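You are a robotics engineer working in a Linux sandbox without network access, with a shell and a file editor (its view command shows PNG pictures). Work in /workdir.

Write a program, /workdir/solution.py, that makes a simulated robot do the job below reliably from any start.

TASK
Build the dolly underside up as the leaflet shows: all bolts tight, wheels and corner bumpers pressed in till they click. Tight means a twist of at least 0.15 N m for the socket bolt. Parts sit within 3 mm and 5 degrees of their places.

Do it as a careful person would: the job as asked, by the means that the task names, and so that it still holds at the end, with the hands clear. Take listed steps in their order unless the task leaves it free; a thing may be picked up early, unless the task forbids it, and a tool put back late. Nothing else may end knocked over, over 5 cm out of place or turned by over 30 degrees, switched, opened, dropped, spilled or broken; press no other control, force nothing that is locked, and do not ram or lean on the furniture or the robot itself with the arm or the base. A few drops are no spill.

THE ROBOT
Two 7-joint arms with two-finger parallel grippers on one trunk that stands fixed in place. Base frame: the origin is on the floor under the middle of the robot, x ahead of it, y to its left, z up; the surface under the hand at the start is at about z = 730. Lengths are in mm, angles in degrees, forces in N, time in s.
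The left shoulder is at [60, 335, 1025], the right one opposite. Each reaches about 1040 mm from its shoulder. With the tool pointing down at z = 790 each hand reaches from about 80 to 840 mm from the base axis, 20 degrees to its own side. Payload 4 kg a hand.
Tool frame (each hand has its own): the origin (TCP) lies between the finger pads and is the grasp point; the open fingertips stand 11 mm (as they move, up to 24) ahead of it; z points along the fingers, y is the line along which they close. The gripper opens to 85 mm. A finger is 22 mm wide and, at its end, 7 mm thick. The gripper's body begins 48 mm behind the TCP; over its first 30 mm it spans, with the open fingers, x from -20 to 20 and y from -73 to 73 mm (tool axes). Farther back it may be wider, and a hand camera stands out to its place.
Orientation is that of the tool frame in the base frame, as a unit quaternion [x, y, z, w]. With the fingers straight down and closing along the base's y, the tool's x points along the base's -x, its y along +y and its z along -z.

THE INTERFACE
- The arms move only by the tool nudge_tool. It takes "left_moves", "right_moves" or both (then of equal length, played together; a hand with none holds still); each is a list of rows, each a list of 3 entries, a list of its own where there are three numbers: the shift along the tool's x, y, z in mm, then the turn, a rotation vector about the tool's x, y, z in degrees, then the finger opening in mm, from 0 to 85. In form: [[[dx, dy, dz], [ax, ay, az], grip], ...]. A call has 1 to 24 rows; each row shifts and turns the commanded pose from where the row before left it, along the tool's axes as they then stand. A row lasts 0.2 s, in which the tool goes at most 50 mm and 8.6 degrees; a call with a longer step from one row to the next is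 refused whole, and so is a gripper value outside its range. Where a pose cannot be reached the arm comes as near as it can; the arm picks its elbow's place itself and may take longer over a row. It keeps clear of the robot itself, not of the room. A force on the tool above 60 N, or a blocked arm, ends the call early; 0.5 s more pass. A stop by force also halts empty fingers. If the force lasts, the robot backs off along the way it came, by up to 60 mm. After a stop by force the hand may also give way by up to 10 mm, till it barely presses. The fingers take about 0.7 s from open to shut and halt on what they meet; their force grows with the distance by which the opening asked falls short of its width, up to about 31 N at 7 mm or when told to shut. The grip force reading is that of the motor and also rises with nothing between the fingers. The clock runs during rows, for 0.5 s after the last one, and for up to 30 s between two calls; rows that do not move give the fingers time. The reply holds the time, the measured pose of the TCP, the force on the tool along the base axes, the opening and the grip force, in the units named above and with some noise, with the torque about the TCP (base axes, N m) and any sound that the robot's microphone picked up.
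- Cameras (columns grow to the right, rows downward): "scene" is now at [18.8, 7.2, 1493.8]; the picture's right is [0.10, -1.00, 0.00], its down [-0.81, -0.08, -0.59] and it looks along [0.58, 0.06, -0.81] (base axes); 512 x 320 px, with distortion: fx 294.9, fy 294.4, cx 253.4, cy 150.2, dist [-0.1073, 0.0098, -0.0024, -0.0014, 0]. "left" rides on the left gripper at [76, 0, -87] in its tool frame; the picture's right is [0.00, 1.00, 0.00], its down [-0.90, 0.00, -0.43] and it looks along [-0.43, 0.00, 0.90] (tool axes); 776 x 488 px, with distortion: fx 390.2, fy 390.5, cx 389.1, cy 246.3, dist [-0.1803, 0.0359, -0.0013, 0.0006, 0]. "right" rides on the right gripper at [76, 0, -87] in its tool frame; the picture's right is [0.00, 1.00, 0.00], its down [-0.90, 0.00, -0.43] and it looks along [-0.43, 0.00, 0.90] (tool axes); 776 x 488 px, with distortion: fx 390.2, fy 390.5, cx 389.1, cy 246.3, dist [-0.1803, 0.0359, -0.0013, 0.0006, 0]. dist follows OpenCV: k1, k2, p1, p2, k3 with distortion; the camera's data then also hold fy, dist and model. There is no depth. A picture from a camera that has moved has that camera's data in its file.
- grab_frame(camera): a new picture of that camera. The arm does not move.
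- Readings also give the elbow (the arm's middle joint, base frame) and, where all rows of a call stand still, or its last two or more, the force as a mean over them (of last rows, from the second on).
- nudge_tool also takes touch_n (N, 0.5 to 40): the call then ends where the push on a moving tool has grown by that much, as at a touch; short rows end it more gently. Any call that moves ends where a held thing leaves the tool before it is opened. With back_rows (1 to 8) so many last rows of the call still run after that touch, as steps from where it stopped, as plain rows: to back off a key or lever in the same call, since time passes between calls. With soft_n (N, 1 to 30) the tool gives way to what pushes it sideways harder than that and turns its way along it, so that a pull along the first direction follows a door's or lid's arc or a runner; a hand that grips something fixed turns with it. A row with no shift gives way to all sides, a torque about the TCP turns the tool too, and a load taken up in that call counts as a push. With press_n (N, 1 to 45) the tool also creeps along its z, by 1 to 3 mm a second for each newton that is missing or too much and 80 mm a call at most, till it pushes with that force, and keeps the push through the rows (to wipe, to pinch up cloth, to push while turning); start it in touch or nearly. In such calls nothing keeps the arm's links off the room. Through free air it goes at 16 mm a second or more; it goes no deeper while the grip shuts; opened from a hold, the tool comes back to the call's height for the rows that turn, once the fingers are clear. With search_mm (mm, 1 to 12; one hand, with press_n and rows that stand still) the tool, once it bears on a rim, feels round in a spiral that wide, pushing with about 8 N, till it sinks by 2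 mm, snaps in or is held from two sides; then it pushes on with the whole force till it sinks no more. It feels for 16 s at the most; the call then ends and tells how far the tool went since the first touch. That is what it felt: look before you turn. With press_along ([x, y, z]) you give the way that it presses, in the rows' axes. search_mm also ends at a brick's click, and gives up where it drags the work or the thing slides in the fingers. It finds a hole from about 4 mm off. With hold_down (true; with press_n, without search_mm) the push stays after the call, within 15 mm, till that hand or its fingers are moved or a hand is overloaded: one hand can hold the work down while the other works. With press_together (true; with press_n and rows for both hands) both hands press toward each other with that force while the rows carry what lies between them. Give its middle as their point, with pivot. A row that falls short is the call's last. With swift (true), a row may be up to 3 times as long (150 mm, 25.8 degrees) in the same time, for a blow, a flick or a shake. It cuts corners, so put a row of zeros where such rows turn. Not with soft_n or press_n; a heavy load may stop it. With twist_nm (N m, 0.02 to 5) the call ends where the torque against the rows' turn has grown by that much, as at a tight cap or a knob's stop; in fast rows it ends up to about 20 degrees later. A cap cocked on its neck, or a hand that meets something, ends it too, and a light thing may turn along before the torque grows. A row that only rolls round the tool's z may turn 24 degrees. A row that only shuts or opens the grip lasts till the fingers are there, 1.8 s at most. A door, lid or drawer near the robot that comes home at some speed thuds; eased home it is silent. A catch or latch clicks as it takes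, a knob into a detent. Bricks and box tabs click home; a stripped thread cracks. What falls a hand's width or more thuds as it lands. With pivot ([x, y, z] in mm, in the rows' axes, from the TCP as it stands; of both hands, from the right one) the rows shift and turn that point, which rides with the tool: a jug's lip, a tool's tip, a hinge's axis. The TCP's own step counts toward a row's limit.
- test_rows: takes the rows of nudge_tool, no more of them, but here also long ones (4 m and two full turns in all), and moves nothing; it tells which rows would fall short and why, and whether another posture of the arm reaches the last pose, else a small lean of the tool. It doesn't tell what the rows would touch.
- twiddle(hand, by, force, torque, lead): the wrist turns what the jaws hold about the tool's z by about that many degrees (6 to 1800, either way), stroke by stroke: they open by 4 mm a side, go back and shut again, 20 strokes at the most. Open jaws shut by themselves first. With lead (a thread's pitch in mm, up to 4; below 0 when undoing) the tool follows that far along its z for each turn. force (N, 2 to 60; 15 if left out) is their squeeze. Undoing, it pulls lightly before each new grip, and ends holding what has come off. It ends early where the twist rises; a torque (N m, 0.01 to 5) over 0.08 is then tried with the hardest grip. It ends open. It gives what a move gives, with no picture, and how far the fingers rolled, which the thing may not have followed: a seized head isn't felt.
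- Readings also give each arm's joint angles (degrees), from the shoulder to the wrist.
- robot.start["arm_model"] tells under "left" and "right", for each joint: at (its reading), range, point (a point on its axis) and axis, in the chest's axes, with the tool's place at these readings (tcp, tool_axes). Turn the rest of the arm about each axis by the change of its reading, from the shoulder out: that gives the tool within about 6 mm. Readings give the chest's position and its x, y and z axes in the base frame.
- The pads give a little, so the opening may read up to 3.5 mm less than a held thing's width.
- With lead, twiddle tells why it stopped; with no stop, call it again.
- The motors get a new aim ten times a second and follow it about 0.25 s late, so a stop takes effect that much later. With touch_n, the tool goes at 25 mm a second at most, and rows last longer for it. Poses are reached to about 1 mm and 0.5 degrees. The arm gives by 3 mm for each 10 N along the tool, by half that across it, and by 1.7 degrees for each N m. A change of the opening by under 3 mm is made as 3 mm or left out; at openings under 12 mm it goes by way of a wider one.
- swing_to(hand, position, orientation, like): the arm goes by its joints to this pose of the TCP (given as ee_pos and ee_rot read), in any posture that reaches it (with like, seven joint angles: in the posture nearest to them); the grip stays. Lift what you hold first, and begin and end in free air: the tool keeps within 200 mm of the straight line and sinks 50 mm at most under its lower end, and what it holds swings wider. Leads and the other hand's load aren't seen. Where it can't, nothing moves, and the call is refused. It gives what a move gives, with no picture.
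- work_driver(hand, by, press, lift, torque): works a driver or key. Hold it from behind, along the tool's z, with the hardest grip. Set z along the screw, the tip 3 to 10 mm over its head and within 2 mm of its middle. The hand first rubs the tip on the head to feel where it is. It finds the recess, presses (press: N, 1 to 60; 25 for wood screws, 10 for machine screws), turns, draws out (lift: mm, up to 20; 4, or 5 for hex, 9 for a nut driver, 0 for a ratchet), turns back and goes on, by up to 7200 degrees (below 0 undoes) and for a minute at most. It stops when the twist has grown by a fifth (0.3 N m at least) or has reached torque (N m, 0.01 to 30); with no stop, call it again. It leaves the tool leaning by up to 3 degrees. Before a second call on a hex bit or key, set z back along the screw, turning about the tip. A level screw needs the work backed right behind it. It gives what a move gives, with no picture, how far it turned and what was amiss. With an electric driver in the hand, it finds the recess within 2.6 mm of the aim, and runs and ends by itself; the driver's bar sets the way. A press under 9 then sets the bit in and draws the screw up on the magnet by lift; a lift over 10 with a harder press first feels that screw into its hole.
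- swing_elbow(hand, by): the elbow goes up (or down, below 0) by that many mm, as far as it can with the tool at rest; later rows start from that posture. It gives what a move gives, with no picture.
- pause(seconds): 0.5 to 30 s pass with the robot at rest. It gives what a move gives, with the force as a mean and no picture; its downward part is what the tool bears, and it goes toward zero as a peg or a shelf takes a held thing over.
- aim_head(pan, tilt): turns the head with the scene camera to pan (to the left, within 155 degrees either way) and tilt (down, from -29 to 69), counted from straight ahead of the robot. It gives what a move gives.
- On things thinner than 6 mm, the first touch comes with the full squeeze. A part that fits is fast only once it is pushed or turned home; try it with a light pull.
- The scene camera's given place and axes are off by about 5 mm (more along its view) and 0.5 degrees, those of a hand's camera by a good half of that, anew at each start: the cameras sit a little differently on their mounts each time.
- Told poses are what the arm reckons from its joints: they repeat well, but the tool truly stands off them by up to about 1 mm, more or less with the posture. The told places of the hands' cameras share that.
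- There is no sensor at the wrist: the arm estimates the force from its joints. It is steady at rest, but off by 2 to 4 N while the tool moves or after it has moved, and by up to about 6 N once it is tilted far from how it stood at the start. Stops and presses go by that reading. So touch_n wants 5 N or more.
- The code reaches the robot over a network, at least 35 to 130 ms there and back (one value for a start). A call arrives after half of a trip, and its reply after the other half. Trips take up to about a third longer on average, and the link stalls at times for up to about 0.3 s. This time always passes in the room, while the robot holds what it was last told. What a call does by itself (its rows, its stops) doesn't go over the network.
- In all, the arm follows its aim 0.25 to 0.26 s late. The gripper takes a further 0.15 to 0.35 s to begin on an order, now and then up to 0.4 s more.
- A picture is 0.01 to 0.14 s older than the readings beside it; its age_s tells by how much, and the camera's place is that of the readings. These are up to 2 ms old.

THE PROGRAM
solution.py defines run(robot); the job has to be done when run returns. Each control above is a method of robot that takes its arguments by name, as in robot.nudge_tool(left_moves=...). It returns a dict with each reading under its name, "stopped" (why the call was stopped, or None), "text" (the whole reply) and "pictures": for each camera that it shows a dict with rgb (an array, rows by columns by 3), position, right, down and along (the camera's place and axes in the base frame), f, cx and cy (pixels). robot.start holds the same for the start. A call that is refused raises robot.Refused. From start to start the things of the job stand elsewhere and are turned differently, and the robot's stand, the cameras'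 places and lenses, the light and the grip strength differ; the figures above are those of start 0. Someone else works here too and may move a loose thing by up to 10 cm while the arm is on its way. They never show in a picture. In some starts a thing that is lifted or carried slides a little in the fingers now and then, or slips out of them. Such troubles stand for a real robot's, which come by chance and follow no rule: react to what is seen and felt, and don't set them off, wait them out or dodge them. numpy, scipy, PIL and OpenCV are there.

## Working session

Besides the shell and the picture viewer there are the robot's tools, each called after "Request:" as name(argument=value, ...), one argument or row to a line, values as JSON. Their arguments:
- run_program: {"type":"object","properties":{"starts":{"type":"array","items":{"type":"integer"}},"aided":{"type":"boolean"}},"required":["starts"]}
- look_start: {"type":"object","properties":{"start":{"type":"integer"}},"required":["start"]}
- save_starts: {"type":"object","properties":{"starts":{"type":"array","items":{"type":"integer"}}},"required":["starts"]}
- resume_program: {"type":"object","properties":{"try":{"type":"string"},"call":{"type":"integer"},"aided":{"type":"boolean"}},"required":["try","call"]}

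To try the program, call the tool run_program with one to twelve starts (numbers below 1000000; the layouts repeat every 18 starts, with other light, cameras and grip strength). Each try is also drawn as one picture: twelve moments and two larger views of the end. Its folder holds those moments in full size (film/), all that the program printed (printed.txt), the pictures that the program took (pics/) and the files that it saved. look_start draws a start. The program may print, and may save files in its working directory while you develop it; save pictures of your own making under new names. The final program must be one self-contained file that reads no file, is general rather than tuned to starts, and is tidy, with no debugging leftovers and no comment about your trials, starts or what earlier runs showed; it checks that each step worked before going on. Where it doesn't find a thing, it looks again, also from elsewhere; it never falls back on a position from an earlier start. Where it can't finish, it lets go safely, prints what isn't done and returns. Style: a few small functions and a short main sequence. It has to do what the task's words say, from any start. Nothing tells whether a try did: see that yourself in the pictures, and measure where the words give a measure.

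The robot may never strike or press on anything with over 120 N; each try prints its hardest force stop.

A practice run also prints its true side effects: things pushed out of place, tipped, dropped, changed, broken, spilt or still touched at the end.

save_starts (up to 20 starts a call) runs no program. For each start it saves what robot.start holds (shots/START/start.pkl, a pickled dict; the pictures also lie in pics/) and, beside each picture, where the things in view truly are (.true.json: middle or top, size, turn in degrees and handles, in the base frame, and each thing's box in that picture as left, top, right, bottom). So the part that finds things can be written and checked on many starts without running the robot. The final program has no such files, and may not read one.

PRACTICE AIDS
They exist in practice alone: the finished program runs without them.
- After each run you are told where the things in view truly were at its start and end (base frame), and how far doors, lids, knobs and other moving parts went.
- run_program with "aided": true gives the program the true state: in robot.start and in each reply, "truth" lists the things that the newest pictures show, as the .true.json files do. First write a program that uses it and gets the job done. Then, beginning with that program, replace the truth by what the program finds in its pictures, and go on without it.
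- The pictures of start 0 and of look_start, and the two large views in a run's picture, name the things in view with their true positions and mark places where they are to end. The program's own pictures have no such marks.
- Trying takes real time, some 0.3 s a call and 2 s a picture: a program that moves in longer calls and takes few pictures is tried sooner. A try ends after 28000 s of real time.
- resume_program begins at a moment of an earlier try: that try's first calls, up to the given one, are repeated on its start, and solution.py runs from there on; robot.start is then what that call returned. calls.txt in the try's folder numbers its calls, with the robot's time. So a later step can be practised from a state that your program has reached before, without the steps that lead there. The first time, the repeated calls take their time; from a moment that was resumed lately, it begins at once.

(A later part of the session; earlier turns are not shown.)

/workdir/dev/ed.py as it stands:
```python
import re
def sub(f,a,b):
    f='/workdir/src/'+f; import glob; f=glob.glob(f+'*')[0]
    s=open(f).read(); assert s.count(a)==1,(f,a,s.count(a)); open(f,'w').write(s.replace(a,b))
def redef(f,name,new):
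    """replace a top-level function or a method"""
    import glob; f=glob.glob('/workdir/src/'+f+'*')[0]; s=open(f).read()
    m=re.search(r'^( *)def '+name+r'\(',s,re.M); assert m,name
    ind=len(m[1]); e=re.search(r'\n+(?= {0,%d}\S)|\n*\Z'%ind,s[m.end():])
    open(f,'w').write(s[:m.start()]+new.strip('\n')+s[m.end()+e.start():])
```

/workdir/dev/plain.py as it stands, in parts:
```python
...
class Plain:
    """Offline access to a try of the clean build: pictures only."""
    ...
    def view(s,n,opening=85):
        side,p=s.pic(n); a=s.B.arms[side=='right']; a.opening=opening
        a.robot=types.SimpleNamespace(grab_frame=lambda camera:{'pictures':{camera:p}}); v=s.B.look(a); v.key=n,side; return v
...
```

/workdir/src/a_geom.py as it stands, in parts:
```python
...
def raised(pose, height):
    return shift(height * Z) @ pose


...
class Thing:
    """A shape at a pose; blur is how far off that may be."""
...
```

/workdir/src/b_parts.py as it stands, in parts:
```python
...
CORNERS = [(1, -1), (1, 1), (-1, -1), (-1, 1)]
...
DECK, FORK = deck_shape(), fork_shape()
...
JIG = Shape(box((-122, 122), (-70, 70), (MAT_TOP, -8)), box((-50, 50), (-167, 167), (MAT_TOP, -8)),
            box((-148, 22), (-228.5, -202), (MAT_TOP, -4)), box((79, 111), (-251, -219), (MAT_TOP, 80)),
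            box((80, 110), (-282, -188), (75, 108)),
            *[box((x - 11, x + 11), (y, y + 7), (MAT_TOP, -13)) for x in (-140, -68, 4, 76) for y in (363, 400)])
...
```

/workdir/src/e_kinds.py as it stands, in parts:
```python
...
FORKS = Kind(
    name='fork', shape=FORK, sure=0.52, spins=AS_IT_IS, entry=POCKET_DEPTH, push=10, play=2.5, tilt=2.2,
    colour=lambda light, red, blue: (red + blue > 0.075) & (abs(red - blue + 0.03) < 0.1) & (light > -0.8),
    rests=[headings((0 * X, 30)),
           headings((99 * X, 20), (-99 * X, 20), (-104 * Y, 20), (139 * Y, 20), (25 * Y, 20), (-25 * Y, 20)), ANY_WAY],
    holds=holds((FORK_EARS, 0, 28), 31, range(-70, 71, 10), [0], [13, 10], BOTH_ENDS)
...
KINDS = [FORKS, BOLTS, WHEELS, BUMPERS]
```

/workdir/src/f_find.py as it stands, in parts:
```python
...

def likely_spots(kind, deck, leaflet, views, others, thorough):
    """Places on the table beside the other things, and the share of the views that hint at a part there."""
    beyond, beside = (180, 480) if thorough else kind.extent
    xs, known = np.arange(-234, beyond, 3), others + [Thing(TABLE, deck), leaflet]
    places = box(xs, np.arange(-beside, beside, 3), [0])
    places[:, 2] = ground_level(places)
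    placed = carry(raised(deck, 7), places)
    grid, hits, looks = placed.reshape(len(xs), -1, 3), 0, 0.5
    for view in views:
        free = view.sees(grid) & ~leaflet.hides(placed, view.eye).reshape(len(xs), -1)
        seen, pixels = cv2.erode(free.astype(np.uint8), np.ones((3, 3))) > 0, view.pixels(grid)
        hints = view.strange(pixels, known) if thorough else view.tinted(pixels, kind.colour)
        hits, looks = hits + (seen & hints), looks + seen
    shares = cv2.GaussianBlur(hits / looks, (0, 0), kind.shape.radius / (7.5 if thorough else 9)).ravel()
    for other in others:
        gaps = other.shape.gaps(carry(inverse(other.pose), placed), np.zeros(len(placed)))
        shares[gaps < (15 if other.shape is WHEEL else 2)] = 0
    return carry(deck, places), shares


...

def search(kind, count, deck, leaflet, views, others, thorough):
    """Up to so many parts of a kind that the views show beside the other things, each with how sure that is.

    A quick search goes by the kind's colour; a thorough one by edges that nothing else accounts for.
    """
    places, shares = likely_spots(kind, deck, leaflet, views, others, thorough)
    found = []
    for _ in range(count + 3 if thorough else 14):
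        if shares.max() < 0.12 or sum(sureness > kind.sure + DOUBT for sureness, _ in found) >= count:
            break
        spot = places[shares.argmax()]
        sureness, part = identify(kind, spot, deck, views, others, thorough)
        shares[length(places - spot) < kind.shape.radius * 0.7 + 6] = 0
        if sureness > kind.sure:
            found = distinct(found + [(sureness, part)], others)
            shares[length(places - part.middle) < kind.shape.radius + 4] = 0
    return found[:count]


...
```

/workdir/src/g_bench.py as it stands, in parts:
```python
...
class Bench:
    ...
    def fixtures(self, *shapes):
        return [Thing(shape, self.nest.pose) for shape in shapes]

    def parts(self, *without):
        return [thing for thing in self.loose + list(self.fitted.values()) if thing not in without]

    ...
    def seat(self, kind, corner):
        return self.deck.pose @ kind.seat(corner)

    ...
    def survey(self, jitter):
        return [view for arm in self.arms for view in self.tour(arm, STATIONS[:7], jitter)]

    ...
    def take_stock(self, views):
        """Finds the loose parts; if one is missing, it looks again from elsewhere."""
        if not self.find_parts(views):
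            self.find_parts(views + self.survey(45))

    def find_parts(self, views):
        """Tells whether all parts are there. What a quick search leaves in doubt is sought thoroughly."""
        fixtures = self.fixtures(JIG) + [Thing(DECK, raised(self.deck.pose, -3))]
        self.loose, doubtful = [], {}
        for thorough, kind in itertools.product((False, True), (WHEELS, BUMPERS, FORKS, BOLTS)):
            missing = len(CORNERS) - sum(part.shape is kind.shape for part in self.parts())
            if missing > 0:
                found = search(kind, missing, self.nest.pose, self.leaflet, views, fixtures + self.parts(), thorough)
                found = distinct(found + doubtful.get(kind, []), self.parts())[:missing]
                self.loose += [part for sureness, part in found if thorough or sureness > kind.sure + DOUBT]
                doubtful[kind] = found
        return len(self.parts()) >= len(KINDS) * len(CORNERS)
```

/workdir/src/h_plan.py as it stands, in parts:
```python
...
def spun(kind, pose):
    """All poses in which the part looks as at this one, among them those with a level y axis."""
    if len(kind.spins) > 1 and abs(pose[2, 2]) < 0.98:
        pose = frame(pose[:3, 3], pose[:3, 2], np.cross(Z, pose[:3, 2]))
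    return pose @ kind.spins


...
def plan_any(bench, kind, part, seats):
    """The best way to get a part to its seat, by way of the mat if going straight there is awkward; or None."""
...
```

Request:
run_program(
  starts=[110,111,112,113,114,115,116,117,118,119,120,121],
)

```text
start 110: the program ran to its end; ended at 1940 s after 836 calls; force stops 0; side effects: none; picture: runs/037_start110/film.png
truly, at the start (base frame, mm): castor fork middle [523.0, 422.0, 764.0], turned -118.0 degrees; castor fork middle [825.0, 530.0, 764.0], turned 111.0 degrees; castor fork middle [698.0, 366.0, 764.0], turned -96.0 degrees; castor fork middle [790.0, 335.0, 764.0], turned 31.0 degrees; socket bolt middle [545.0, 27.0, 747.0], turned 3.0 degrees; castor wheel middle [482.0, 198.0, 759.0], turned -37.0 degrees; corner bumper middle [508.0, -237.0, 750.0], turned -20.0 degrees; socket bolt middle [634.0, -140.0, 747.0], turned 100.0 degrees; castor wheel middle [722.0, 561.0, 749.0], turned 98.0 degrees; corner bumper middle [485.0, -70.0, 750.0], turned 148.0 degrees; socket bolt middle [532.0, -144.0, 747.0], turned 164.0 degrees; castor wheel middle [588.0, 328.0, 759.0], turned 72.0 degrees; corner bumper middle [607.0, -196.0, 750.0], turned -144.0 degrees; socket bolt middle [541.0, 157.0, 747.0], turned 75.0 degrees; castor wheel middle [548.0, 519.0, 759.0], turned -14.0 degrees; corner bumper middle [494.0, -295.0, 750.0], turned 10.0 degrees
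truly, at the end (base frame, mm): castor fork middle [744.0, 185.0, 777.0], turned -91.0 degrees; castor fork middle [628.0, 186.0, 777.0], turned -90.0 degrees; castor fork middle [745.0, 13.0, 777.0], turned 90.0 degrees; castor fork middle [628.0, 14.0, 777.0], turned 90.0 degrees; castor wheel middle [745.0, 204.0, 789.0], turned 90.0 degrees; corner bumper middle [588.0, -43.0, 768.0], turned -36.0 degrees; socket bolt middle [628.0, 159.0, 756.0], turned -156.0 degrees; castor wheel middle [745.0, -6.0, 789.0], turned -94.0 degrees; corner bumper middle [784.0, -43.0, 768.0], turned 149.0 degrees; castor wheel middle [628.0, -5.0, 789.0], turned -90.0 degrees; corner bumper middle [784.0, 243.0, 768.0], turned -117.0 degrees; castor wheel middle [628.0, 205.0, 789.0], turned -90.0 degrees; corner bumper middle [588.0, 243.0, 768.0], turned -5.0 degrees
bolt at corner (-1, 1): the bolt is not where it was
The dolly is built.

start 111: the program ran to its end; ended at 1850 s after 757 calls; force stops 0; side effects: none; picture: runs/037_start111/film.png
truly, at the start (base frame, mm): castor fork middle [364.0, -29.0, 764.0], turned 143.0 degrees; castor fork middle [393.0, 255.0, 764.0], turned -32.0 degrees; castor fork middle [632.0, 223.0, 764.0], turned 14.0 degrees; castor fork middle [642.0, 300.0, 764.0], turned 165.0 degrees; socket bolt middle [358.0, -108.0, 747.0], turned 43.0 degrees; castor wheel middle [340.0, 460.0, 749.0], turned -16.0 degrees; corner bumper middle [381.0, -455.0, 748.0], turned 119.0 degrees; socket bolt middle [374.0, -386.0, 747.0], turned 98.0 degrees; castor wheel middle [442.0, 462.0, 754.0], turned 107.0 degrees; corner bumper middle [366.0, -322.0, 750.0], turned 101.0 degrees; socket bolt middle [348.0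, 61.0, 747.0], turned 175.0 degrees; castor wheel middle [548.0, 460.0, 749.0], turned 93.0 degrees; corner bumper middle [589.0, -434.0, 750.0], turned -51.0 degrees; socket bolt middle [345.0, -274.0, 747.0], turned 175.0 degrees; castor wheel middle [690.0, 416.0, 749.0], turned -2.0 degrees; corner bumper middle [518.0, -403.0, 750.0], turned -132.0 degrees
truly, at the end (base frame, mm): castor fork middle [479.0, 86.0, 777.0], turned -90.0 degrees; castor fork middle [595.0, -85.0, 777.0], turned 90.0 degrees; castor fork middle [478.0, -86.0, 777.0], turned 90.0 degrees; castor fork middle [595.0, 86.0, 777.0], turned -90.0 degrees; socket bolt middle [478.0, -59.0, 756.0], turned 65.0 degrees; castor wheel middle [479.0, 105.0, 789.0], turned -90.0 degrees; corner bumper middle [438.0, -143.0, 768.0], turned 60.0 degrees; socket bolt middle [478.0, 59.0, 756.0], turned -106.0 degrees; castor wheel middle [595.0, -104.0, 789.0], turned -91.0 degrees; corner bumper middle [438.0, 143.0, 768.0], turned 150.0 degrees; castor wheel middle [595.0, 105.0, 789.0], turned -93.0 degrees; corner bumper middle [634.0, -143.0, 768.0], turned -90.0 degrees; castor wheel middle [478.0, -105.0, 789.0], turned 90.0 degrees; corner bumper middle [634.0, 143.0, 768.0], turned 151.0 degrees; hex key middle [631.0, -235.0, 805.0], turned -90.0 degrees
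fork at corner (1, 1): the fork is not where it was
The dolly is built.

start 112: the program ran to its end; ended at 1868 s after 797 calls; force stops 0; side effects: none; picture: runs/037_start112/film.png
truly, at the start (base frame, mm): castor fork middle [343.0, 407.0, 764.0], turned 88.0 degrees; castor fork middle [466.0, 370.0, 764.0], turned -61.0 degrees; castor fork middle [548.0, 416.0, 764.0], turned -96.0 degrees; castor fork middle [662.0, 467.0, 764.0], turned 9.0 degrees; socket bolt middle [352.0, -163.0, 747.0], turned -12.0 degrees; castor wheel middle [329.0, 295.0, 759.0], turned 82.0 degrees; corner bumper middle [501.0, -235.0, 750.0], turned -43.0 degrees; socket bolt middle [583.0, -215.0, 747.0], turned 107.0 degrees; castor wheel middle [522.0, 610.0, 749.0], turned 88.0 degrees; corner bumper middle [512.0, -137.0, 750.0], turned -173.0 degrees; socket bolt middle [399.0, 8.0, 747.0], turned 86.0 degrees; castor wheel middle [324.0, 539.0, 759.0], turned -25.0 degrees; corner bumper middle [366.0, -230.0, 750.0], turned 103.0 degrees; socket bolt middle [404.0, 202.0, 747.0], turned 107.0 degrees; castor wheel middle [648.0, 546.0, 759.0], turned -136.0 degrees; corner bumper middle [438.0, -305.0, 748.0], turned -160.0 degrees
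truly, at the end (base frame, mm): castor fork middle [478.0, 236.0, 777.0], turned -90.0 degrees; castor fork middle [477.0, 63.0, 777.0], turned 90.0 degrees; castor fork middle [593.0, 63.0, 777.0], turned 90.0 degrees; castor fork middle [594.0, 235.0, 777.0], turned -90.0 degrees; castor wheel middle [594.0, 254.0, 789.0], turned -91.0 degrees; corner bumper middle [437.0, 7.0, 768.0], turned -136.0 degrees; socket bolt middle [594.0, 208.0, 756.0], turned 177.0 degrees; castor wheel middle [593.0, 44.0, 789.0], turned 89.0 degrees; corner bumper middle [634.0, 292.0, 768.0], turned 137.0 degrees; castor wheel middle [477.0, 44.0, 789.0], turned -90.0 degrees; corner bumper middle [633.0, 6.0, 768.0], turned 16.0 degrees; castor wheel middle [478.0, 255.0, 789.0], turned -90.0 degrees; corner bumper middle [438.0, 293.0, 768.0], turned 119.0 degrees
bumper at corner (1, 1): the fingers closed on nothing
The dolly is built.

start 113: the program ran to its end; ended at 1456 s after 984 calls; force stops 0; side effects: none; picture: runs/037_start113/film.png
truly, at the start (base frame, mm): castor fork middle [441.0, 219.0, 764.0], turned 72.0 degrees; castor fork middle [368.0, 52.0, 764.0], turned 6.0 degrees; castor fork middle [736.0, 266.0, 752.0], turned -18.0 degrees; castor fork middle [631.0, 266.0, 764.0], turned -86.0 degrees; socket bolt middle [550.0, -427.0, 747.0], turned 65.0 degrees; castor wheel middle [524.0, 267.0, 759.0], turned -114.0 degrees; corner bumper middle [388.0, -259.0, 750.0], turned -13.0 degrees; socket bolt middle [464.0, -356.0, 747.0], turned 50.0 degrees; castor wheel middle [357.0, 200.0, 759.0], turned -78.0 degrees; corner bumper middle [347.0, -103.0, 750.0], turned -175.0 degrees; socket bolt middle [619.0, -361.0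, 747.0], turned -5.0 degrees; castor wheel middle [465.0, 386.0, 759.0], turned 116.0 degrees; corner bumper middle [591.0, -432.0, 750.0], turned -4.0 degrees; socket bolt middle [355.0, -388.0, 747.0], turned -8.0 degrees; castor wheel middle [659.0, 444.0, 759.0], turned 40.0 degrees; corner bumper middle [504.0, -419.0, 750.0], turned -107.0 degrees
truly, at the end (base frame, mm): castor fork middle [477.0, -85.0, 777.0], turned 90.0 degrees; castor fork middle [593.0, -86.0, 777.0], turned 90.0 degrees; castor fork middle [824.0, 271.0, 752.0], turned -20.0 degrees; castor fork middle [594.0, 87.0, 777.0], turned -90.0 degrees; socket bolt middle [550.0, -427.0, 747.0], turned 65.0 degrees; castor wheel middle [524.0, 267.0, 759.0], turned -114.0 degrees; corner bumper middle [388.0, -259.0, 750.0], turned -13.0 degrees; socket bolt middle [464.0, -356.0, 747.0], turned 50.0 degrees; castor wheel middle [357.0, 200.0, 759.0], turned -78.0 degrees; corner bumper middle [347.0, -103.0, 750.0], turned -175.0 degrees; socket bolt middle [619.0, -361.0, 747.0], turned -5.0 degrees; castor wheel middle [465.0, 386.0, 759.0], turned 116.0 degrees; corner bumper middle [591.0, -432.0, 750.0], turned -4.0 degrees; socket bolt middle [355.0, -387.0, 747.0], turned -8.0 degrees; castor wheel middle [659.0, 444.0, 759.0], turned 40.0 degrees; corner bumper middle [504.0, -419.0, 750.0], turned -107.0 degrees
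fork at corner (-1, 1): the fork is not where it was
fork at corner (-1, 1): no fork can be got at
fork at corner (-1, 1): no fork can be got at
fork at corner (-1, 1): no fork can be got at
fork at corner (-1, 1): no fork can be got at
fork at corner (-1, 1): no fork can be got at
fork at corner (-1, 1): no fork can be got at
fork at corner (-1, 1): no fork can be got at
Not done: fork at corner (-1, 1), bolt at corner (1, -1), bolt at corner (1, 1), bolt at corner (-1, -1), bolt at corner (-1, 1), wheel at corner (1, -1), wheel at corner (1, 1), wheel at corner (-1, -1), wheel at corner (-1, 1), bumper at corner (1, -1), bumper at corner (1, 1), bumper at corner (-1, -1), bumper at corner (-1, 1)

start 114: the program ran to its end; ended at 1776 s after 761 calls; force stops 0; side effects: none; picture: runs/037_start114/film.png
truly, at the start (base frame, mm): castor fork middle [465.0, 247.0, 764.0], turned 43.0 degrees; castor fork middle [573.0, 266.0, 764.0], turned -82.0 degrees; castor fork middle [661.0, 241.0, 764.0], turned 98.0 degrees; castor fork middle [771.0, 291.0, 764.0], turned -72.0 degrees; socket bolt middle [467.0, -301.0, 747.0], turned -5.0 degrees; castor wheel middle [470.0, 417.0, 759.0], turned -141.0 degrees; corner bumper middle [469.0, -430.0, 750.0], turned 180.0 degrees; socket bolt middle [431.0, -216.0, 747.0], turned 9.0 degrees; castor wheel middle [700.0, 448.0, 759.0], turned -164.0 degrees; corner bumper middle [509.0, -294.0, 750.0], turned 77.0 degrees; socket bolt middle [406.0, -81.0, 742.0], turned 178.0 degrees; castor wheel middle [590.0, 373.0, 759.0], turned -1.0 degrees; corner bumper middle [622.0, -356.0, 750.0], turned 88.0 degrees; socket bolt middle [430.0, -158.0, 747.0], turned 49.0 degrees; castor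 wheel middle [606.0, 460.0, 749.0], turned -171.0 degrees; corner bumper middle [459.0, -70.0, 750.0], turned -81.0 degrees
truly, at the end (base frame, mm): castor fork middle [694.0, -86.0, 777.0], turned 90.0 degrees; castor fork middle [695.0, 86.0, 777.0], turned -90.0 degrees; castor fork middle [579.0, -86.0, 777.0], turned 90.0 degrees; castor fork middle [579.0, 86.0, 777.0], turned -90.0 degrees; castor wheel middle [579.0, -105.0, 789.0], turned 90.0 degrees; corner bumper middle [539.0, 143.0, 768.0], turned -120.0 degrees; castor wheel middle [694.0, -105.0, 789.0], turned -89.0 degrees; corner bumper middle [538.0, -143.0, 768.0], turned 81.0 degrees; castor wheel middle [579.0, 105.0, 789.0], turned 90.0 degrees; corner bumper middle [734.0, -143.0, 768.0], turned 90.0 degrees; socket bolt middle [694.0, 59.0, 756.0], turned -147.0 degrees; castor wheel middle [695.0, 105.0, 789.0], turned -90.0 degrees; corner bumper middle [735.0, 143.0, 768.0], turned 149.0 degrees
bumper at corner (1, 1): the bumper is not where it was
The dolly is built.

start 115: the program ran to its end; ended at 1976 s after 857 calls; force stops 0; side effects: none; picture: runs/037_start115/film.png
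truly, at the start (base frame, mm): castor fork middle [351.0, 100.0, 764.0], turned -45.0 degrees; castor fork middle [465.0, 296.0, 764.0], turned 7.0 degrees; castor fork middle [548.0, 366.0, 764.0], turned -96.0 degrees; castor fork middle [636.0, 319.0, 764.0], turned -69.0 degrees; socket bolt middle [387.0, -329.0, 747.0], turned 172.0 degrees; castor wheel middle [410.0, 516.0, 759.0], turned -104.0 degrees; corner bumper middle [357.0, -29.0, 750.0], turned 21.0 degrees; socket bolt middle [424.0, -75.0, 747.0], turned 80.0 degrees; castor wheel middle [460.0, 445.0, 759.0], turned 2.0 degrees; corner bumper middle [438.0, -295.0, 750.0], turned 136.0 degrees; socket bolt middle [503.0, -328.0, 747.0], turned 40.0 degrees; castor wheel middle [690.0, 494.0, 749.0], turned 143.0 degrees; corner bumper middle [333.0, -237.0, 750.0], turned 146.0 degrees; socket bolt middle [582.0, -311.0, 747.0], turned 96.0 degrees; castor wheel middle [344.0, 316.0, 759.0], turned 82.0 degrees; corner bumper middle [324.0, -102.0, 750.0], turned -178.0 degrees
truly, at the end (base frame, mm): castor fork middle [594.0, 14.0, 777.0], turned 90.0 degrees; castor fork middle [478.0, 186.0, 777.0], turned -90.0 degrees; castor fork middle [593.0, 185.0, 777.0], turned -90.0 degrees; castor fork middle [477.0, 15.0, 777.0], turned 90.0 degrees; castor wheel middle [478.0, 205.0, 789.0], turned -90.0 degrees; corner bumper middle [438.0, -43.0, 768.0], turned 166.0 degrees; socket bolt middle [478.0, 159.0, 756.0], turned -105.0 degrees; castor wheel middle [594.0, -5.0, 789.0], turned 90.0 degrees; corner bumper middle [438.0, 243.0, 768.0], turned -105.0 degrees; socket bolt middle [594.0, 159.0, 756.0], turned -149.0 degrees; castor wheel middle [594.0, 204.0, 789.0], turned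 -90.0 degrees; corner bumper middle [634.0, 243.0, 768.0], turned -165.0 degrees; socket bolt middle [478.0, 41.0, 756.0], turned 151.0 degrees; castor wheel middle [477.0, -4.0, 789.0], turned 90.0 degrees; corner bumper middle [634.0, -43.0, 768.0], turned -45.0 degrees
wheel at corner (1, -1): stopped in row 10 (left hand): the held thing left the tool; the commanded pose is now the measured one
wheel at corner (1, 1): the wheel is not where it was
The dolly is built.

start 116: the program ran to its end; ended at 1998 s after 831 calls; force stops 0; side effects: none; picture: runs/037_start116/film.png
truly, at the start (base frame, mm): castor fork middle [460.0, 327.0, 764.0], turned 2.0 degrees; castor fork middle [440.0, 464.0, 764.0], turned 6.0 degrees; castor fork middle [648.0, 366.0, 764.0], turned -96.0 degrees; castor fork middle [769.0, 364.0, 764.0], turned 33.0 degrees; socket bolt middle [502.0, 91.0, 747.0], turned 166.0 degrees; castor wheel middle [610.0, 546.0, 759.0], turned -170.0 degrees; corner bumper middle [475.0, -68.0, 750.0], turned 79.0 degrees; socket bolt middle [483.0, -310.0, 747.0], turned -85.0 degrees; castor wheel middle [479.0, 202.0, 759.0], turned -53.0 degrees; corner bumper middle [437.0, -233.0, 750.0], turned -154.0 degrees; socket bolt middle [444.0, 137.0, 747.0], turned -6.0 degrees; castor wheel middle [793.0, 462.0, 754.0], turned 66.0 degrees; corner bumper middle [485.0, -153.0, 750.0], turned -176.0 degrees; socket bolt middle [446.0, 97.0, 747.0], turned 140.0 degrees; castor wheel middle [693.0, 544.0, 759.0], turned 98.0 degrees; corner bumper middle [685.0, -319.0, 750.0], turned 180.0 degrees
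truly, at the end (base frame, mm): castor fork middle [579.0, 13.0, 777.0], turned 90.0 degrees; castor fork middle [578.0, 185.0, 777.0], turned -90.0 degrees; castor fork middle [694.0, 13.0, 777.0], turned 90.0 degrees; castor fork middle [695.0, 185.0, 777.0], turned -90.0 degrees; socket bolt middle [578.0, 158.0, 756.0], turned -123.0 degrees; castor wheel middle [579.0, -6.0, 789.0], turned 91.0 degrees; corner bumper middle [734.0, 242.0, 768.0], turned -149.0 degrees; castor wheel middle [695.0, 204.0, 789.0], turned 90.0 degrees; corner bumper middle [538.0, 242.0, 768.0], turned 1.0 degrees; castor wheel middle [694.0, -6.0, 789.0], turned -90.0 degrees; corner bumper middle [538.0, -44.0, 768.0], turned 154.0 degrees; socket bolt middle [578.0, 40.0, 756.0], turned 39.0 degrees; castor wheel middle [578.0, 204.0, 789.0], turned -90.0 degrees; corner bumper middle [734.0, -44.0, 768.0], turned 13.0 degrees
fork at corner (-1, 1): stopped in row 6 (left hand): the held thing left the tool; the commanded pose is now the measured one
The dolly is built.

start 117: the program ran to its end; ended at 3246 s after 1630 calls; force stops 0; side effects: none; picture: runs/037_start117/film.png
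truly, at the start (base frame, mm): castor fork middle [619.0, 335.0, 764.0], turned 44.0 degrees; castor fork middle [471.0, 446.0, 764.0], turned 89.0 degrees; castor fork middle [709.0, 398.0, 764.0], turned -90.0 degrees; castor fork middle [856.0, 375.0, 759.0], turned -10.0 degrees; socket bolt middle [560.0, -286.0, 747.0], turned 62.0 degrees; castor wheel middle [513.0, 560.0, 749.0], turned -155.0 degrees; corner bumper middle [735.0, -334.0, 750.0], turned 8.0 degrees; socket bolt middle [470.0, 159.0, 747.0], turned 6.0 degrees; castor wheel middle [637.0, 560.0, 749.0], turned -113.0 degrees; corner bumper middle [680.0, -300.0, 750.0], turned -13.0 degrees; socket bolt middle [539.0, -177.0, 747.0], turned -72.0 degrees; castor wheel middle [475.0, 294.0, 759.0], turned 45.0 degrees; corner bumper middle [485.0, -211.0, 750.0], turned -101.0 degrees; socket bolt middle [758.0, -281.0, 747.0], turned 121.0 degrees; castor wheel middle [842.0, 455.0, 754.0], turned 108.0 degrees; corner bumper middle [488.0, -57.0, 750.0], turned 112.0 degrees
truly, at the end (base frame, mm): castor fork middle [744.0, 186.0, 777.0], turned -90.0 degrees; castor fork middle [743.0, 14.0, 777.0], turned 90.0 degrees; castor fork middle [628.0, 14.0, 777.0], turned 90.0 degrees; castor fork middle [628.0, 186.0, 777.0], turned -90.0 degrees; castor wheel middle [628.0, 205.0, 789.0], turned -90.0 degrees; corner bumper middle [587.0, -42.0, 768.0], turned -29.0 degrees; castor wheel middle [628.0, -5.0, 789.0], turned -90.0 degrees; corner bumper middle [784.0, 243.0, 768.0], turned -150.0 degrees; castor wheel middle [744.0, 205.0, 789.0], turned -90.0 degrees; corner bumper middle [783.0, -43.0, 768.0], turned -87.0 degrees; castor wheel middle [743.0, -5.0, 789.0], turned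 -90.0 degrees; corner bumper middle [848.0, -65.0, 747.0], turned 91.0 degrees
bumper at corner (1, -1): the bumper is not in its seat
bumper at corner (1, -1): the bumper has shifted too far in the hand
bumper at corner (1, -1): the bumper is not in its seat
bumper at corner (1, -1): the bumper is not in its seat
bumper at corner (-1, 1): no bumper can be got at
bumper at corner (-1, 1): the fingers met something on the way down
bumper at corner (-1, 1): the fingers met something on the way down
bumper at corner (-1, 1): the fingers met something on the way down
bumper at corner (-1, 1): the fingers met something on the way down
bumper at corner (-1, 1): the fingers met something on the way down
bumper at corner (-1, 1): the fingers met something on the way down
bumper at corner (-1, 1): the fingers met something on the way down
Not done: bumper at corner (-1, 1)

start 118: the program ran to its end; ended at 1750 s after 694 calls; force stops 0; side effects: none; picture: runs/037_start118/film.png
truly, at the start (base frame, mm): castor fork middle [447.0, 343.0, 764.0], turned -90.0 degrees; castor fork middle [529.0, 336.0, 764.0], turned 97.0 degrees; castor fork middle [647.0, 268.0, 764.0], turned 145.0 degrees; castor fork middle [653.0, 357.0, 764.0], turned -166.0 degrees; socket bolt middle [497.0, -338.0, 747.0], turned -38.0 degrees; castor wheel middle [778.0, 482.0, 759.0], turned 37.0 degrees; corner bumper middle [479.0, -198.0, 750.0], turned -171.0 degrees; socket bolt middle [447.0, -307.0, 747.0], turned 30.0 degrees; castor wheel middle [659.0, 513.0, 753.0], turned 117.0 degrees; corner bumper middle [493.0, -399.0, 750.0], turned -47.0 degrees; socket bolt middle [462.0, -337.0, 747.0], turned 69.0 degrees; castor wheel middle [588.0,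 513.0, 753.0], turned -27.0 degrees; corner bumper middle [667.0, -378.0, 750.0], turned 133.0 degrees; socket bolt middle [602.0, -252.0, 747.0], turned -64.0 degrees; castor wheel middle [757.0, 406.0, 759.0], turned -104.0 degrees; corner bumper middle [471.0, -265.0, 750.0], turned -97.0 degrees
truly, at the end (base frame, mm): castor fork middle [579.0, 136.0, 777.0], turned -90.0 degrees; castor fork middle [695.0, 136.0, 777.0], turned -90.0 degrees; castor fork middle [579.0, -36.0, 777.0], turned 90.0 degrees; castor fork middle [695.0, -37.0, 777.0], turned 90.0 degrees; socket bolt middle [694.0, 109.0, 756.0], turned -109.0 degrees; castor wheel middle [695.0, -56.0, 789.0], turned 91.0 degrees; corner bumper middle [734.0, 193.0, 768.0], turned -150.0 degrees; castor wheel middle [579.0, 155.0, 789.0], turned -90.0 degrees; corner bumper middle [734.0, -93.0, 768.0], turned -166.0 degrees; castor wheel middle [579.0, -55.0, 789.0], turned 90.0 degrees; corner bumper middle [538.0, -93.0, 768.0], turned 61.0 degrees; castor wheel middle [695.0, 155.0, 789.0], turned 90.0 degrees; corner bumper middle [538.0, 193.0, 768.0], turned 16.0 degrees
The dolly is built.

start 119: the program ran to its end; ended at 1821 s after 778 calls; force stops 0; side effects: none; picture: runs/037_start119/film.png
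truly, at the start (base frame, mm): castor fork middle [340.0, 366.0, 764.0], turned -90.0 degrees; castor fork middle [419.0, 384.0, 764.0], turned -77.0 degrees; castor fork middle [498.0, 366.0, 764.0], turned -96.0 degrees; castor fork middle [582.0, 400.0, 764.0], turned 138.0 degrees; socket bolt middle [347.0, 21.0, 747.0], turned 28.0 degrees; castor wheel middle [279.0, 257.0, 759.0], turned -21.0 degrees; corner bumper middle [342.0, -301.0, 750.0], turned -128.0 degrees; socket bolt middle [282.0, 86.0, 747.0], turned -108.0 degrees; castor wheel middle [335.0, 189.0, 759.0], turned 77.0 degrees; corner bumper middle [490.0, -266.0, 750.0], turned 156.0 degrees; socket bolt middle [311.0, -126.0, 747.0], turned 15.0 degrees; castor wheel middle [284.0, 474.0, 759.0], turned 120.0 degrees; corner bumper middle [296.0, -70.0, 750.0], turned -173.0 degrees; socket bolt middle [283.0, -284.0, 747.0], turned 62.0 degrees; castor wheel middle [454.0, 548.0, 759.0], turned -90.0 degrees; corner bumper middle [302.0, -180.0, 750.0], turned 179.0 degrees
truly, at the end (base frame, mm): castor fork middle [428.0, 186.0, 777.0], turned -90.0 degrees; castor fork middle [428.0, 13.0, 777.0], turned 90.0 degrees; castor fork middle [544.0, 13.0, 777.0], turned 90.0 degrees; castor fork middle [544.0, 186.0, 777.0], turned -90.0 degrees; socket bolt middle [544.0, 159.0, 756.0], turned -154.0 degrees; castor wheel middle [428.0, -6.0, 789.0], turned 90.0 degrees; corner bumper middle [388.0, 243.0, 768.0], turned -150.0 degrees; socket bolt middle [428.0, 41.0, 756.0], turned 60.0 degrees; castor wheel middle [544.0, 205.0, 789.0], turned 90.0 degrees; corner bumper middle [387.0, -43.0, 768.0], turned -104.0 degrees; castor wheel middle [428.0, 205.0, 789.0], turned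 -90.0 degrees; corner bumper middle [584.0, 243.0, 768.0], turned 13.0 degrees; socket bolt middle [428.0, 159.0, 756.0], turned -78.0 degrees; castor wheel middle [544.0, -6.0, 789.0], turned 90.0 degrees; corner bumper middle [583.0, -43.0, 768.0], turned -57.0 degrees; hex key middle [580.0, -135.0, 805.0], turned -90.0 degrees
fork at corner (1, 1): stopped in row 4 (left hand): the held thing left the tool; the commanded pose is now the measured one
The dolly is built.

start 120: the program ran to its end; ended at 1813 s after 724 calls; force stops 0; side effects: none; picture: runs/037_start120/film.png
truly, at the start (base frame, mm): castor fork middle [292.0, 311.0, 764.0], turned 142.0 degrees; castor fork middle [413.0, 568.0, 758.0], turned -180.0 degrees; castor fork middle [498.0, 366.0, 764.0], turned -96.0 degrees; castor fork middle [672.0, 378.0, 758.0], turned 41.0 degrees; socket bolt middle [371.0, -80.0, 747.0], turned 26.0 degrees; castor wheel middle [299.0, 200.0, 759.0], turned 126.0 degrees; corner bumper middle [291.0, -244.0, 750.0], turned -130.0 degrees; socket bolt middle [413.0, -341.0, 747.0], turned 126.0 degrees; castor wheel middle [403.0, 418.0, 759.0], turned -75.0 degrees; corner bumper middle [297.0, -160.0, 750.0], turned -135.0 degrees; socket bolt middle [282.0, -87.0, 747.0], turned 7.0 degrees; castor wheel middle [503.0, 563.0, 753.0], turned -141.0 degrees; corner bumper middle [477.0, -335.0, 750.0], turned -45.0 degrees; socket bolt middle [422.0, -179.0, 747.0], turned 150.0 degrees; castor wheel middle [624.0, 525.0, 759.0], turned 83.0 degrees; corner bumper middle [431.0, -263.0, 750.0], turned 28.0 degrees
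truly, at the end (base frame, mm): castor fork middle [429.0, 14.0, 777.0], turned 90.0 degrees; castor fork middle [429.0, 186.0, 777.0], turned -90.0 degrees; castor fork middle [545.0, 13.0, 777.0], turned 90.0 degrees; castor fork middle [544.0, 185.0, 777.0], turned -90.0 degrees; socket bolt middle [544.0, 158.0, 756.0], turned -151.0 degrees; castor wheel middle [544.0, 204.0, 789.0], turned 90.0 degrees; corner bumper middle [584.0, -44.0, 768.0], turned 15.0 degrees; castor wheel middle [429.0, -5.0, 789.0], turned -89.0 degrees; corner bumper middle [585.0, 242.0, 768.0], turned 44.0 degrees; castor wheel middle [545.0, -6.0, 789.0], turned -90.0 degrees; corner bumper middle [389.0, 243.0, 768.0], turned -103.0 degrees; socket bolt middle [544.0, 40.0, 756.0], turned 40.0 degrees; castor wheel middle [429.0, 205.0, 789.0], turned 89.0 degrees; corner bumper middle [388.0, -43.0, 768.0], turned -164.0 degrees; hex key middle [581.0, -135.0, 805.0], turned -90.0 degrees
The dolly is built.

start 121: the program ran to its end; ended at 2010 s after 873 calls; force stops 0; side effects: none; picture: runs/037_start121/film.png
truly, at the start (base frame, mm): castor fork middle [512.0, 425.0, 764.0], turned -25.0 degrees; castor fork middle [395.0, 258.0, 764.0], turned -110.0 degrees; castor fork middle [598.0, 366.0, 764.0], turned -96.0 degrees; castor fork middle [732.0, 357.0, 764.0], turned -13.0 degrees; socket bolt middle [469.0, -335.0, 747.0], turned 40.0 degrees; castor wheel middle [396.0, 562.0, 754.0], turned 7.0 degrees; corner bumper middle [510.0, -179.0, 750.0], turned -5.0 degrees; socket bolt middle [641.0, -299.0, 747.0], turned 62.0 degrees; corner bumper middle [414.0, -91.0, 750.0], turned 51.0 degrees; socket bolt middle [429.0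, 75.0, 747.0], turned 69.0 degrees; castor wheel middle [391.0, 475.0, 759.0], turned -99.0 degrees; corner bumper middle [408.0, -219.0, 750.0], turned -84.0 degrees; socket bolt middle [642.0, -246.0, 747.0], turned 28.0 degrees; castor wheel middle [477.0, 560.0, 749.0], turned 172.0 degrees; corner bumper middle [414.0, -331.0, 750.0], turned -117.0 degrees; hex key middle [680.0, -135.0, 805.0], turned -90.0 degrees
truly, at the end (base frame, mm): castor fork middle [644.0, 185.0, 777.0], turned -90.0 degrees; castor fork middle [528.0, 186.0, 777.0], turned -90.0 degrees; castor fork middle [644.0, 13.0, 777.0], turned 90.0 degrees; castor fork middle [528.0, 13.0, 777.0], turned 90.0 degrees; socket bolt middle [644.0, 41.0, 756.0], turned 107.0 degrees; castor wheel middle [644.0, 204.0, 789.0], turned 90.0 degrees; corner bumper middle [684.0, -43.0, 768.0], turned 163.0 degrees; castor wheel middle [644.0, -6.0, 789.0], turned -90.0 degrees; corner bumper middle [488.0, -44.0, 768.0], turned -103.0 degrees; socket bolt middle [528.0, 40.0, 756.0], turned 85.0 degrees; castor wheel middle [528.0, 205.0, 789.0], turned 90.0 degrees; corner bumper middle [684.0, 243.0, 768.0], turned 75.0 degrees; socket bolt middle [528.0, 158.0, 756.0], turned 74.0 degrees; castor wheel middle [528.0, -6.0, 789.0], turned -90.0 degrees; corner bumper middle [488.0, 242.0, 768.0], turned 39.0 degrees
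fork at corner (1, 1): stopped in row 5 (left hand): the held thing left the tool; the commanded pose is now the measured one
bolt at corner (-1, -1): stopped in row 11 (right hand): the held thing left the tool; the commanded pose is now the measured one
The dolly is built.
```

```bash
cd /workdir; cat > /tmp/e.py <<'EOF'
exec(open('/workdir/dev/ed.py').read())
sub('f','def likely_spots(kind, deck, leaflet, views, others, thorough):','def likely_spots(kind, deck, leaflet, views, others, thorough, farther):')
sub('f','np.arange(-234, beyond, 3)','np.arange(-234, min(beyond + farther, 450), 3)')
sub('f','def search(kind, count, deck, leaflet, views, others, thorough):','def search(kind, count, deck, leaflet, views, others, thorough, farther):')
sub('f',"by edges that nothing else accounts for.\n","by edges that nothing else accounts for.\n    Either reaches so much farther across the table than usual.\n")
sub('f','= likely_spots(kind, deck, leaflet, views, others, thorough)','= likely_spots(kind, deck, leaflet, views, others, thorough, farther)')
sub('g','it looks again from elsewhere."""\n        if not','it looks again from elsewhere, and farther afield."""\n        if not')
sub('g','self.find_parts(views + self.survey(45))','self.find_parts(views + self.survey(45), 110)')
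sub('g','def find_parts(self, views):','def find_parts(self, views, farther=0):')
sub('g','''                found = search(kind, missing, self.nest.pose, self.leaflet, views, fixtures + self.parts(), thorough)
''','''                others = fixtures + self.parts()
                found = search(kind, missing, self.nest.pose, self.leaflet, views, others, thorough, farther)
''')
EOF
python /tmp/e.py; cat > /tmp/v.py <<'EOF'
exec(open('/workdir/dev/plain.py').read())
t=time.time(); P=Plain('037_start113','029_start85'); B=P.B
B.fitted={(FORKS,c):Thing(FORK,B.seat(FORKS,c)) for c in CORNERS[:3]}
G=P.grabs[-30:]; V=[P.view(n) for n in G[:14]]; V2=[P.view(n) for n in G[-14:]]; B.survey=lambda j:V2
if sys.argv[1]=='0': print('usual',B.find_parts(V+V2),len(B.parts()),[p.middle for p in B.loose if p.shape is FORK],time.time()-t)
else:
    B.take_stock(V); F=[p for p in B.loose if p.shape is FORK]; print('wide',len(B.parts()),time.time()-t)
    for p in B.loose: print(next(k.name for k in KINDS if k.shape is p.shape),p.middle)
    if F: pl=plan_any(B,FORKS,F[0],spun(FORKS,B.seat(FORKS,(-1,1)))); print('plan',pl and (pl.cost,pl.arm.side,pl.hold.width))
EOF
(timeout 200 python /tmp/v.py 0 > /tmp/o0 2>&1 &) ; timeout 200 python /tmp/v.py 1; cat /tmp/o0
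```

```text
(no output)
```

View /workdir/runs/037_start117/film.png

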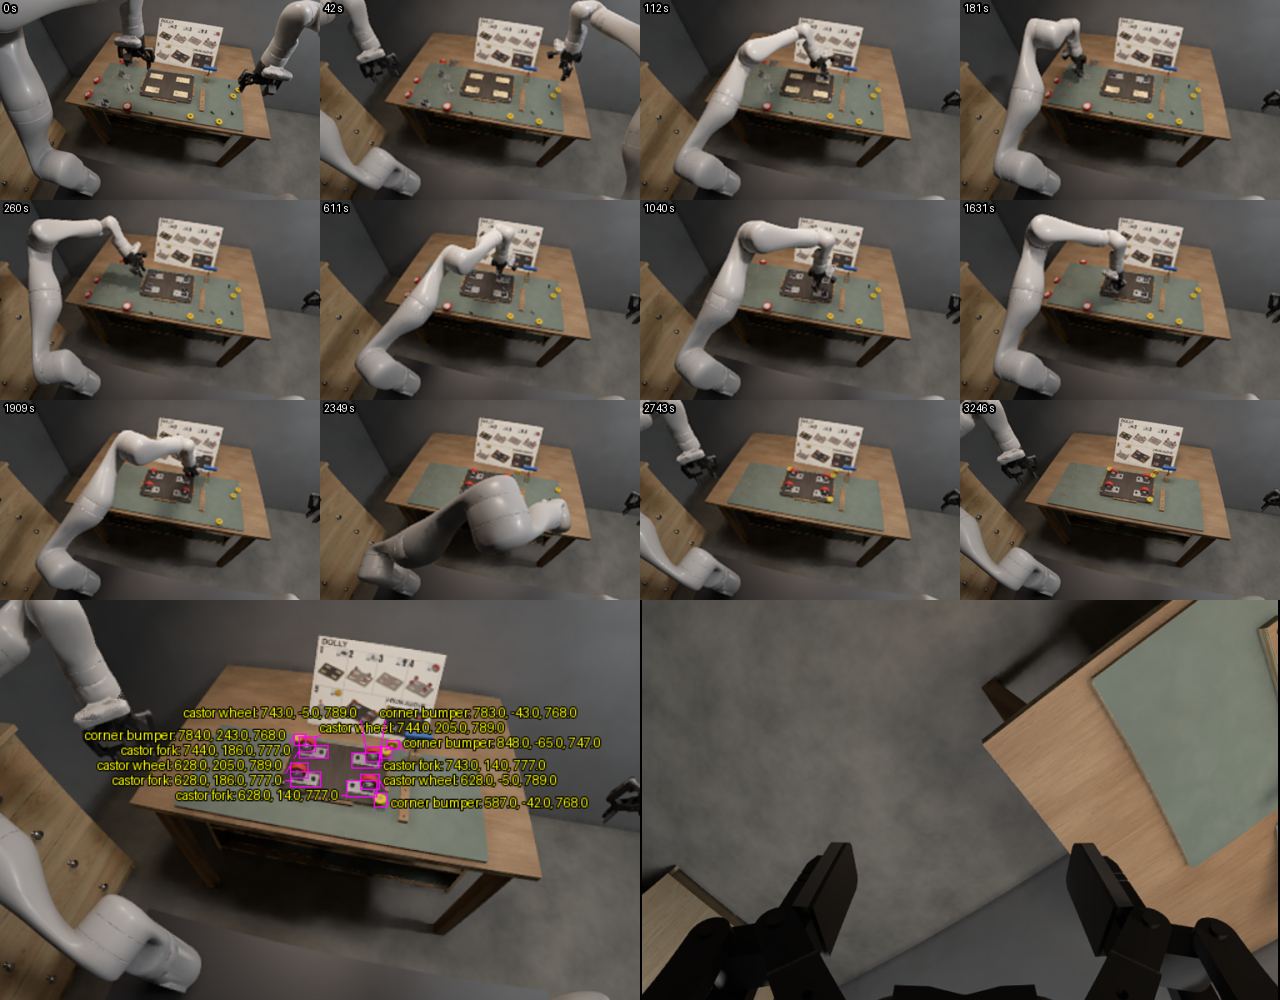

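```bash
cd /workdir; uptime; ps aux --sort=-%cpu | head -3 | cut -c1-150; cat > /tmp/v.py <<'EOF'
import time; t=time.time()
exec(open('/workdir/dev/plain.py').read())
P=Plain('037_start113','029_start85'); B=P.B; print('init',time.time()-t,B.deck.pose[:3,3])
B.fitted={(FORKS,c):Thing(FORK,B.seat(FORKS,c)) for c in CORNERS[:3]}
G=P.grabs[-30:]; V=[P.view(n) for n in G[:14]+G[-14:]]; print('views',time.time()-t)
others=B.fixtures(JIG)+[Thing(DECK,raised(B.deck.pose,-3))]+B.parts()
for far in (110,0):
    f=search(FORKS,1,B.nest.pose,B.leaflet,V,others,False,far); print(far,[(s,p.middle) for s,p in f],time.time()-t)
    if f and far:
        B.loose=[f[0][1]]; pl=plan_any(B,FORKS,f[0][1],spun(FORKS,B.seat(FORKS,(-1,1)))); print('plan',pl and (pl.cost,pl.arm.side,pl.hold.width)); B.loose=[]
EOF
OMP_NUM_THREADS=1 OPENBLAS_NUM_THREADS=1 timeout 120 python -u /tmp/v.py
```

```text
 06:02:35 up 23:06,  0 users,  load average: 1.67, 1.15, 0.75
USER       PID %CPU %MEM    VSZ   RSS TTY      STAT START   TIME COMMAND
root      6568  0.7  0.0      0     0 ?        I    Dec25   7:37 [kdamond.0]
init 4.683650016784668 [534.64   0.08 760.04]
views 5.58881950378418
110 [(np.float64(0.9194992579744126), array([822.63, 271.18, 752.55]))] 28.103600025177002
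plan (np.float64(3.1846325755863587), 'left', 31)
0 [] 60.4846351146698
```

```bash
cd /workdir; cat src/*.py > /tmp/cand.py; cat > /tmp/v.py <<'EOF'
import time; t=time.time()
exec(open('/workdir/dev/plain.py').read())
P=Plain('037_start113','029_start85'); B=P.B
print('first tour',B.find_parts(P.first),len(B.loose),time.time()-t); rest=[p for p in B.loose if p.shape is not FORK]
B.fitted={(FORKS,c):Thing(FORK,B.seat(FORKS,c)) for c in CORNERS[:3]}; B.fitted.update(enumerate(rest))
G=P.grabs[-30:]; V=[P.view(n) for n in G[:14]]; V2=[P.view(n) for n in G[-14:]]; B.survey=lambda j:V2
B.take_stock(V); print('stock',len(B.parts()),[p.middle for p in B.loose],time.time()-t)
for k in KINDS:
    for th in (False,True): likely_spots(k,B.nest.pose,B.leaflet,V[:2],B.fixtures(JIG),th,110)
print('ok',time.time()-t)
EOF
OMP_NUM_THREADS=1 OPENBLAS_NUM_THREADS=1 timeout 280 python -u /tmp/v.py; diff bak/final_s12.py /tmp/cand.py; awk 'length>120' /tmp/cand.py | wc -l
```

```text
first tour True 16 29.3807590007782
744c744
< def likely_spots(kind, deck, leaflet, views, others, thorough):
---
> def likely_spots(kind, deck, leaflet, views, others, thorough, farther):
747c747
<     xs, known = np.arange(-234, beyond, 3), others + [Thing(TABLE, deck), leaflet]
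---
>     xs, known = np.arange(-234, min(beyond + farther, 450), 3), others + [Thing(TABLE, deck), leaflet]
840c840
< def search(kind, count, deck, leaflet, views, others, thorough):
---
> def search(kind, count, deck, leaflet, views, others, thorough, farther):
843a844
>     Either reaches so much farther across the table than usual.
845c846
<     places, shares = likely_spots(kind, deck, leaflet, views, others, thorough)
---
>     places, shares = likely_spots(kind, deck, leaflet, views, others, thorough, farther)
1095c1096
<         """Finds the loose parts; if one is missing, it looks again from elsewhere."""
---
>         """Finds the loose parts; if one is missing, it looks again from elsewhere, and farther afield."""
1097c1098
<             self.find_parts(views + self.survey(45))
---
>             self.find_parts(views + self.survey(45), 110)
1099c1100
<     def find_parts(self, views):
---
>     def find_parts(self, views, farther=0):
1106c1107,1108
<                 found = search(kind, missing, self.nest.pose, self.leaflet, views, fixtures + self.parts(), thorough)
---
>                 others = fixtures + self.parts()
>                 found = search(kind, missing, self.nest.pose, self.leaflet, views, others, thorough, farther)
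0
```

```bash
cd /workdir; cat > /tmp/v.py <<'EOF'
import time; t=time.time()
exec(open('/workdir/dev/plain.py').read())
P=Plain('037_start113','029_start85'); B=P.B
B.fitted={(k,c):Thing(k.shape,B.seat(k,c)) for k in KINDS for c in CORNERS if (k,c)!=(FORKS,(-1,1))}
G=P.grabs[-30:]; V=[P.view(n) for n in G[:14]]; V2=[P.view(n) for n in G[-14:]]; B.survey=lambda j:V2
f=B.find_parts; B.find_parts=lambda v,*a: f(v,*a) if a else False
for k in KINDS:
    for th in (False,True): likely_spots(k,B.nest.pose,B.leaflet,V[:2],B.fixtures(JIG),th,110)
print('spots ok',time.time()-t)
B.take_stock(V); print('stock',len(B.parts()),[p.middle for p in B.loose],time.time()-t)
EOF
OMP_NUM_THREADS=1 OPENBLAS_NUM_THREADS=1 timeout 100 python -u /tmp/v.py && cp /tmp/cand.py solution.py && cp solution.py bak/final_s13.py; python -c "import solution; print(solution.run)"; cmp solution.py /tmp/cand.py && echo final=s13; grep -nE "open\(|pickle|truth" solution.py
```

```text
spots ok 7.828993558883667
stock 16 [array([822.63, 271.18, 752.55])] 27.584866285324097
<function run at 0x7f2aac071c60>
final=s13
```

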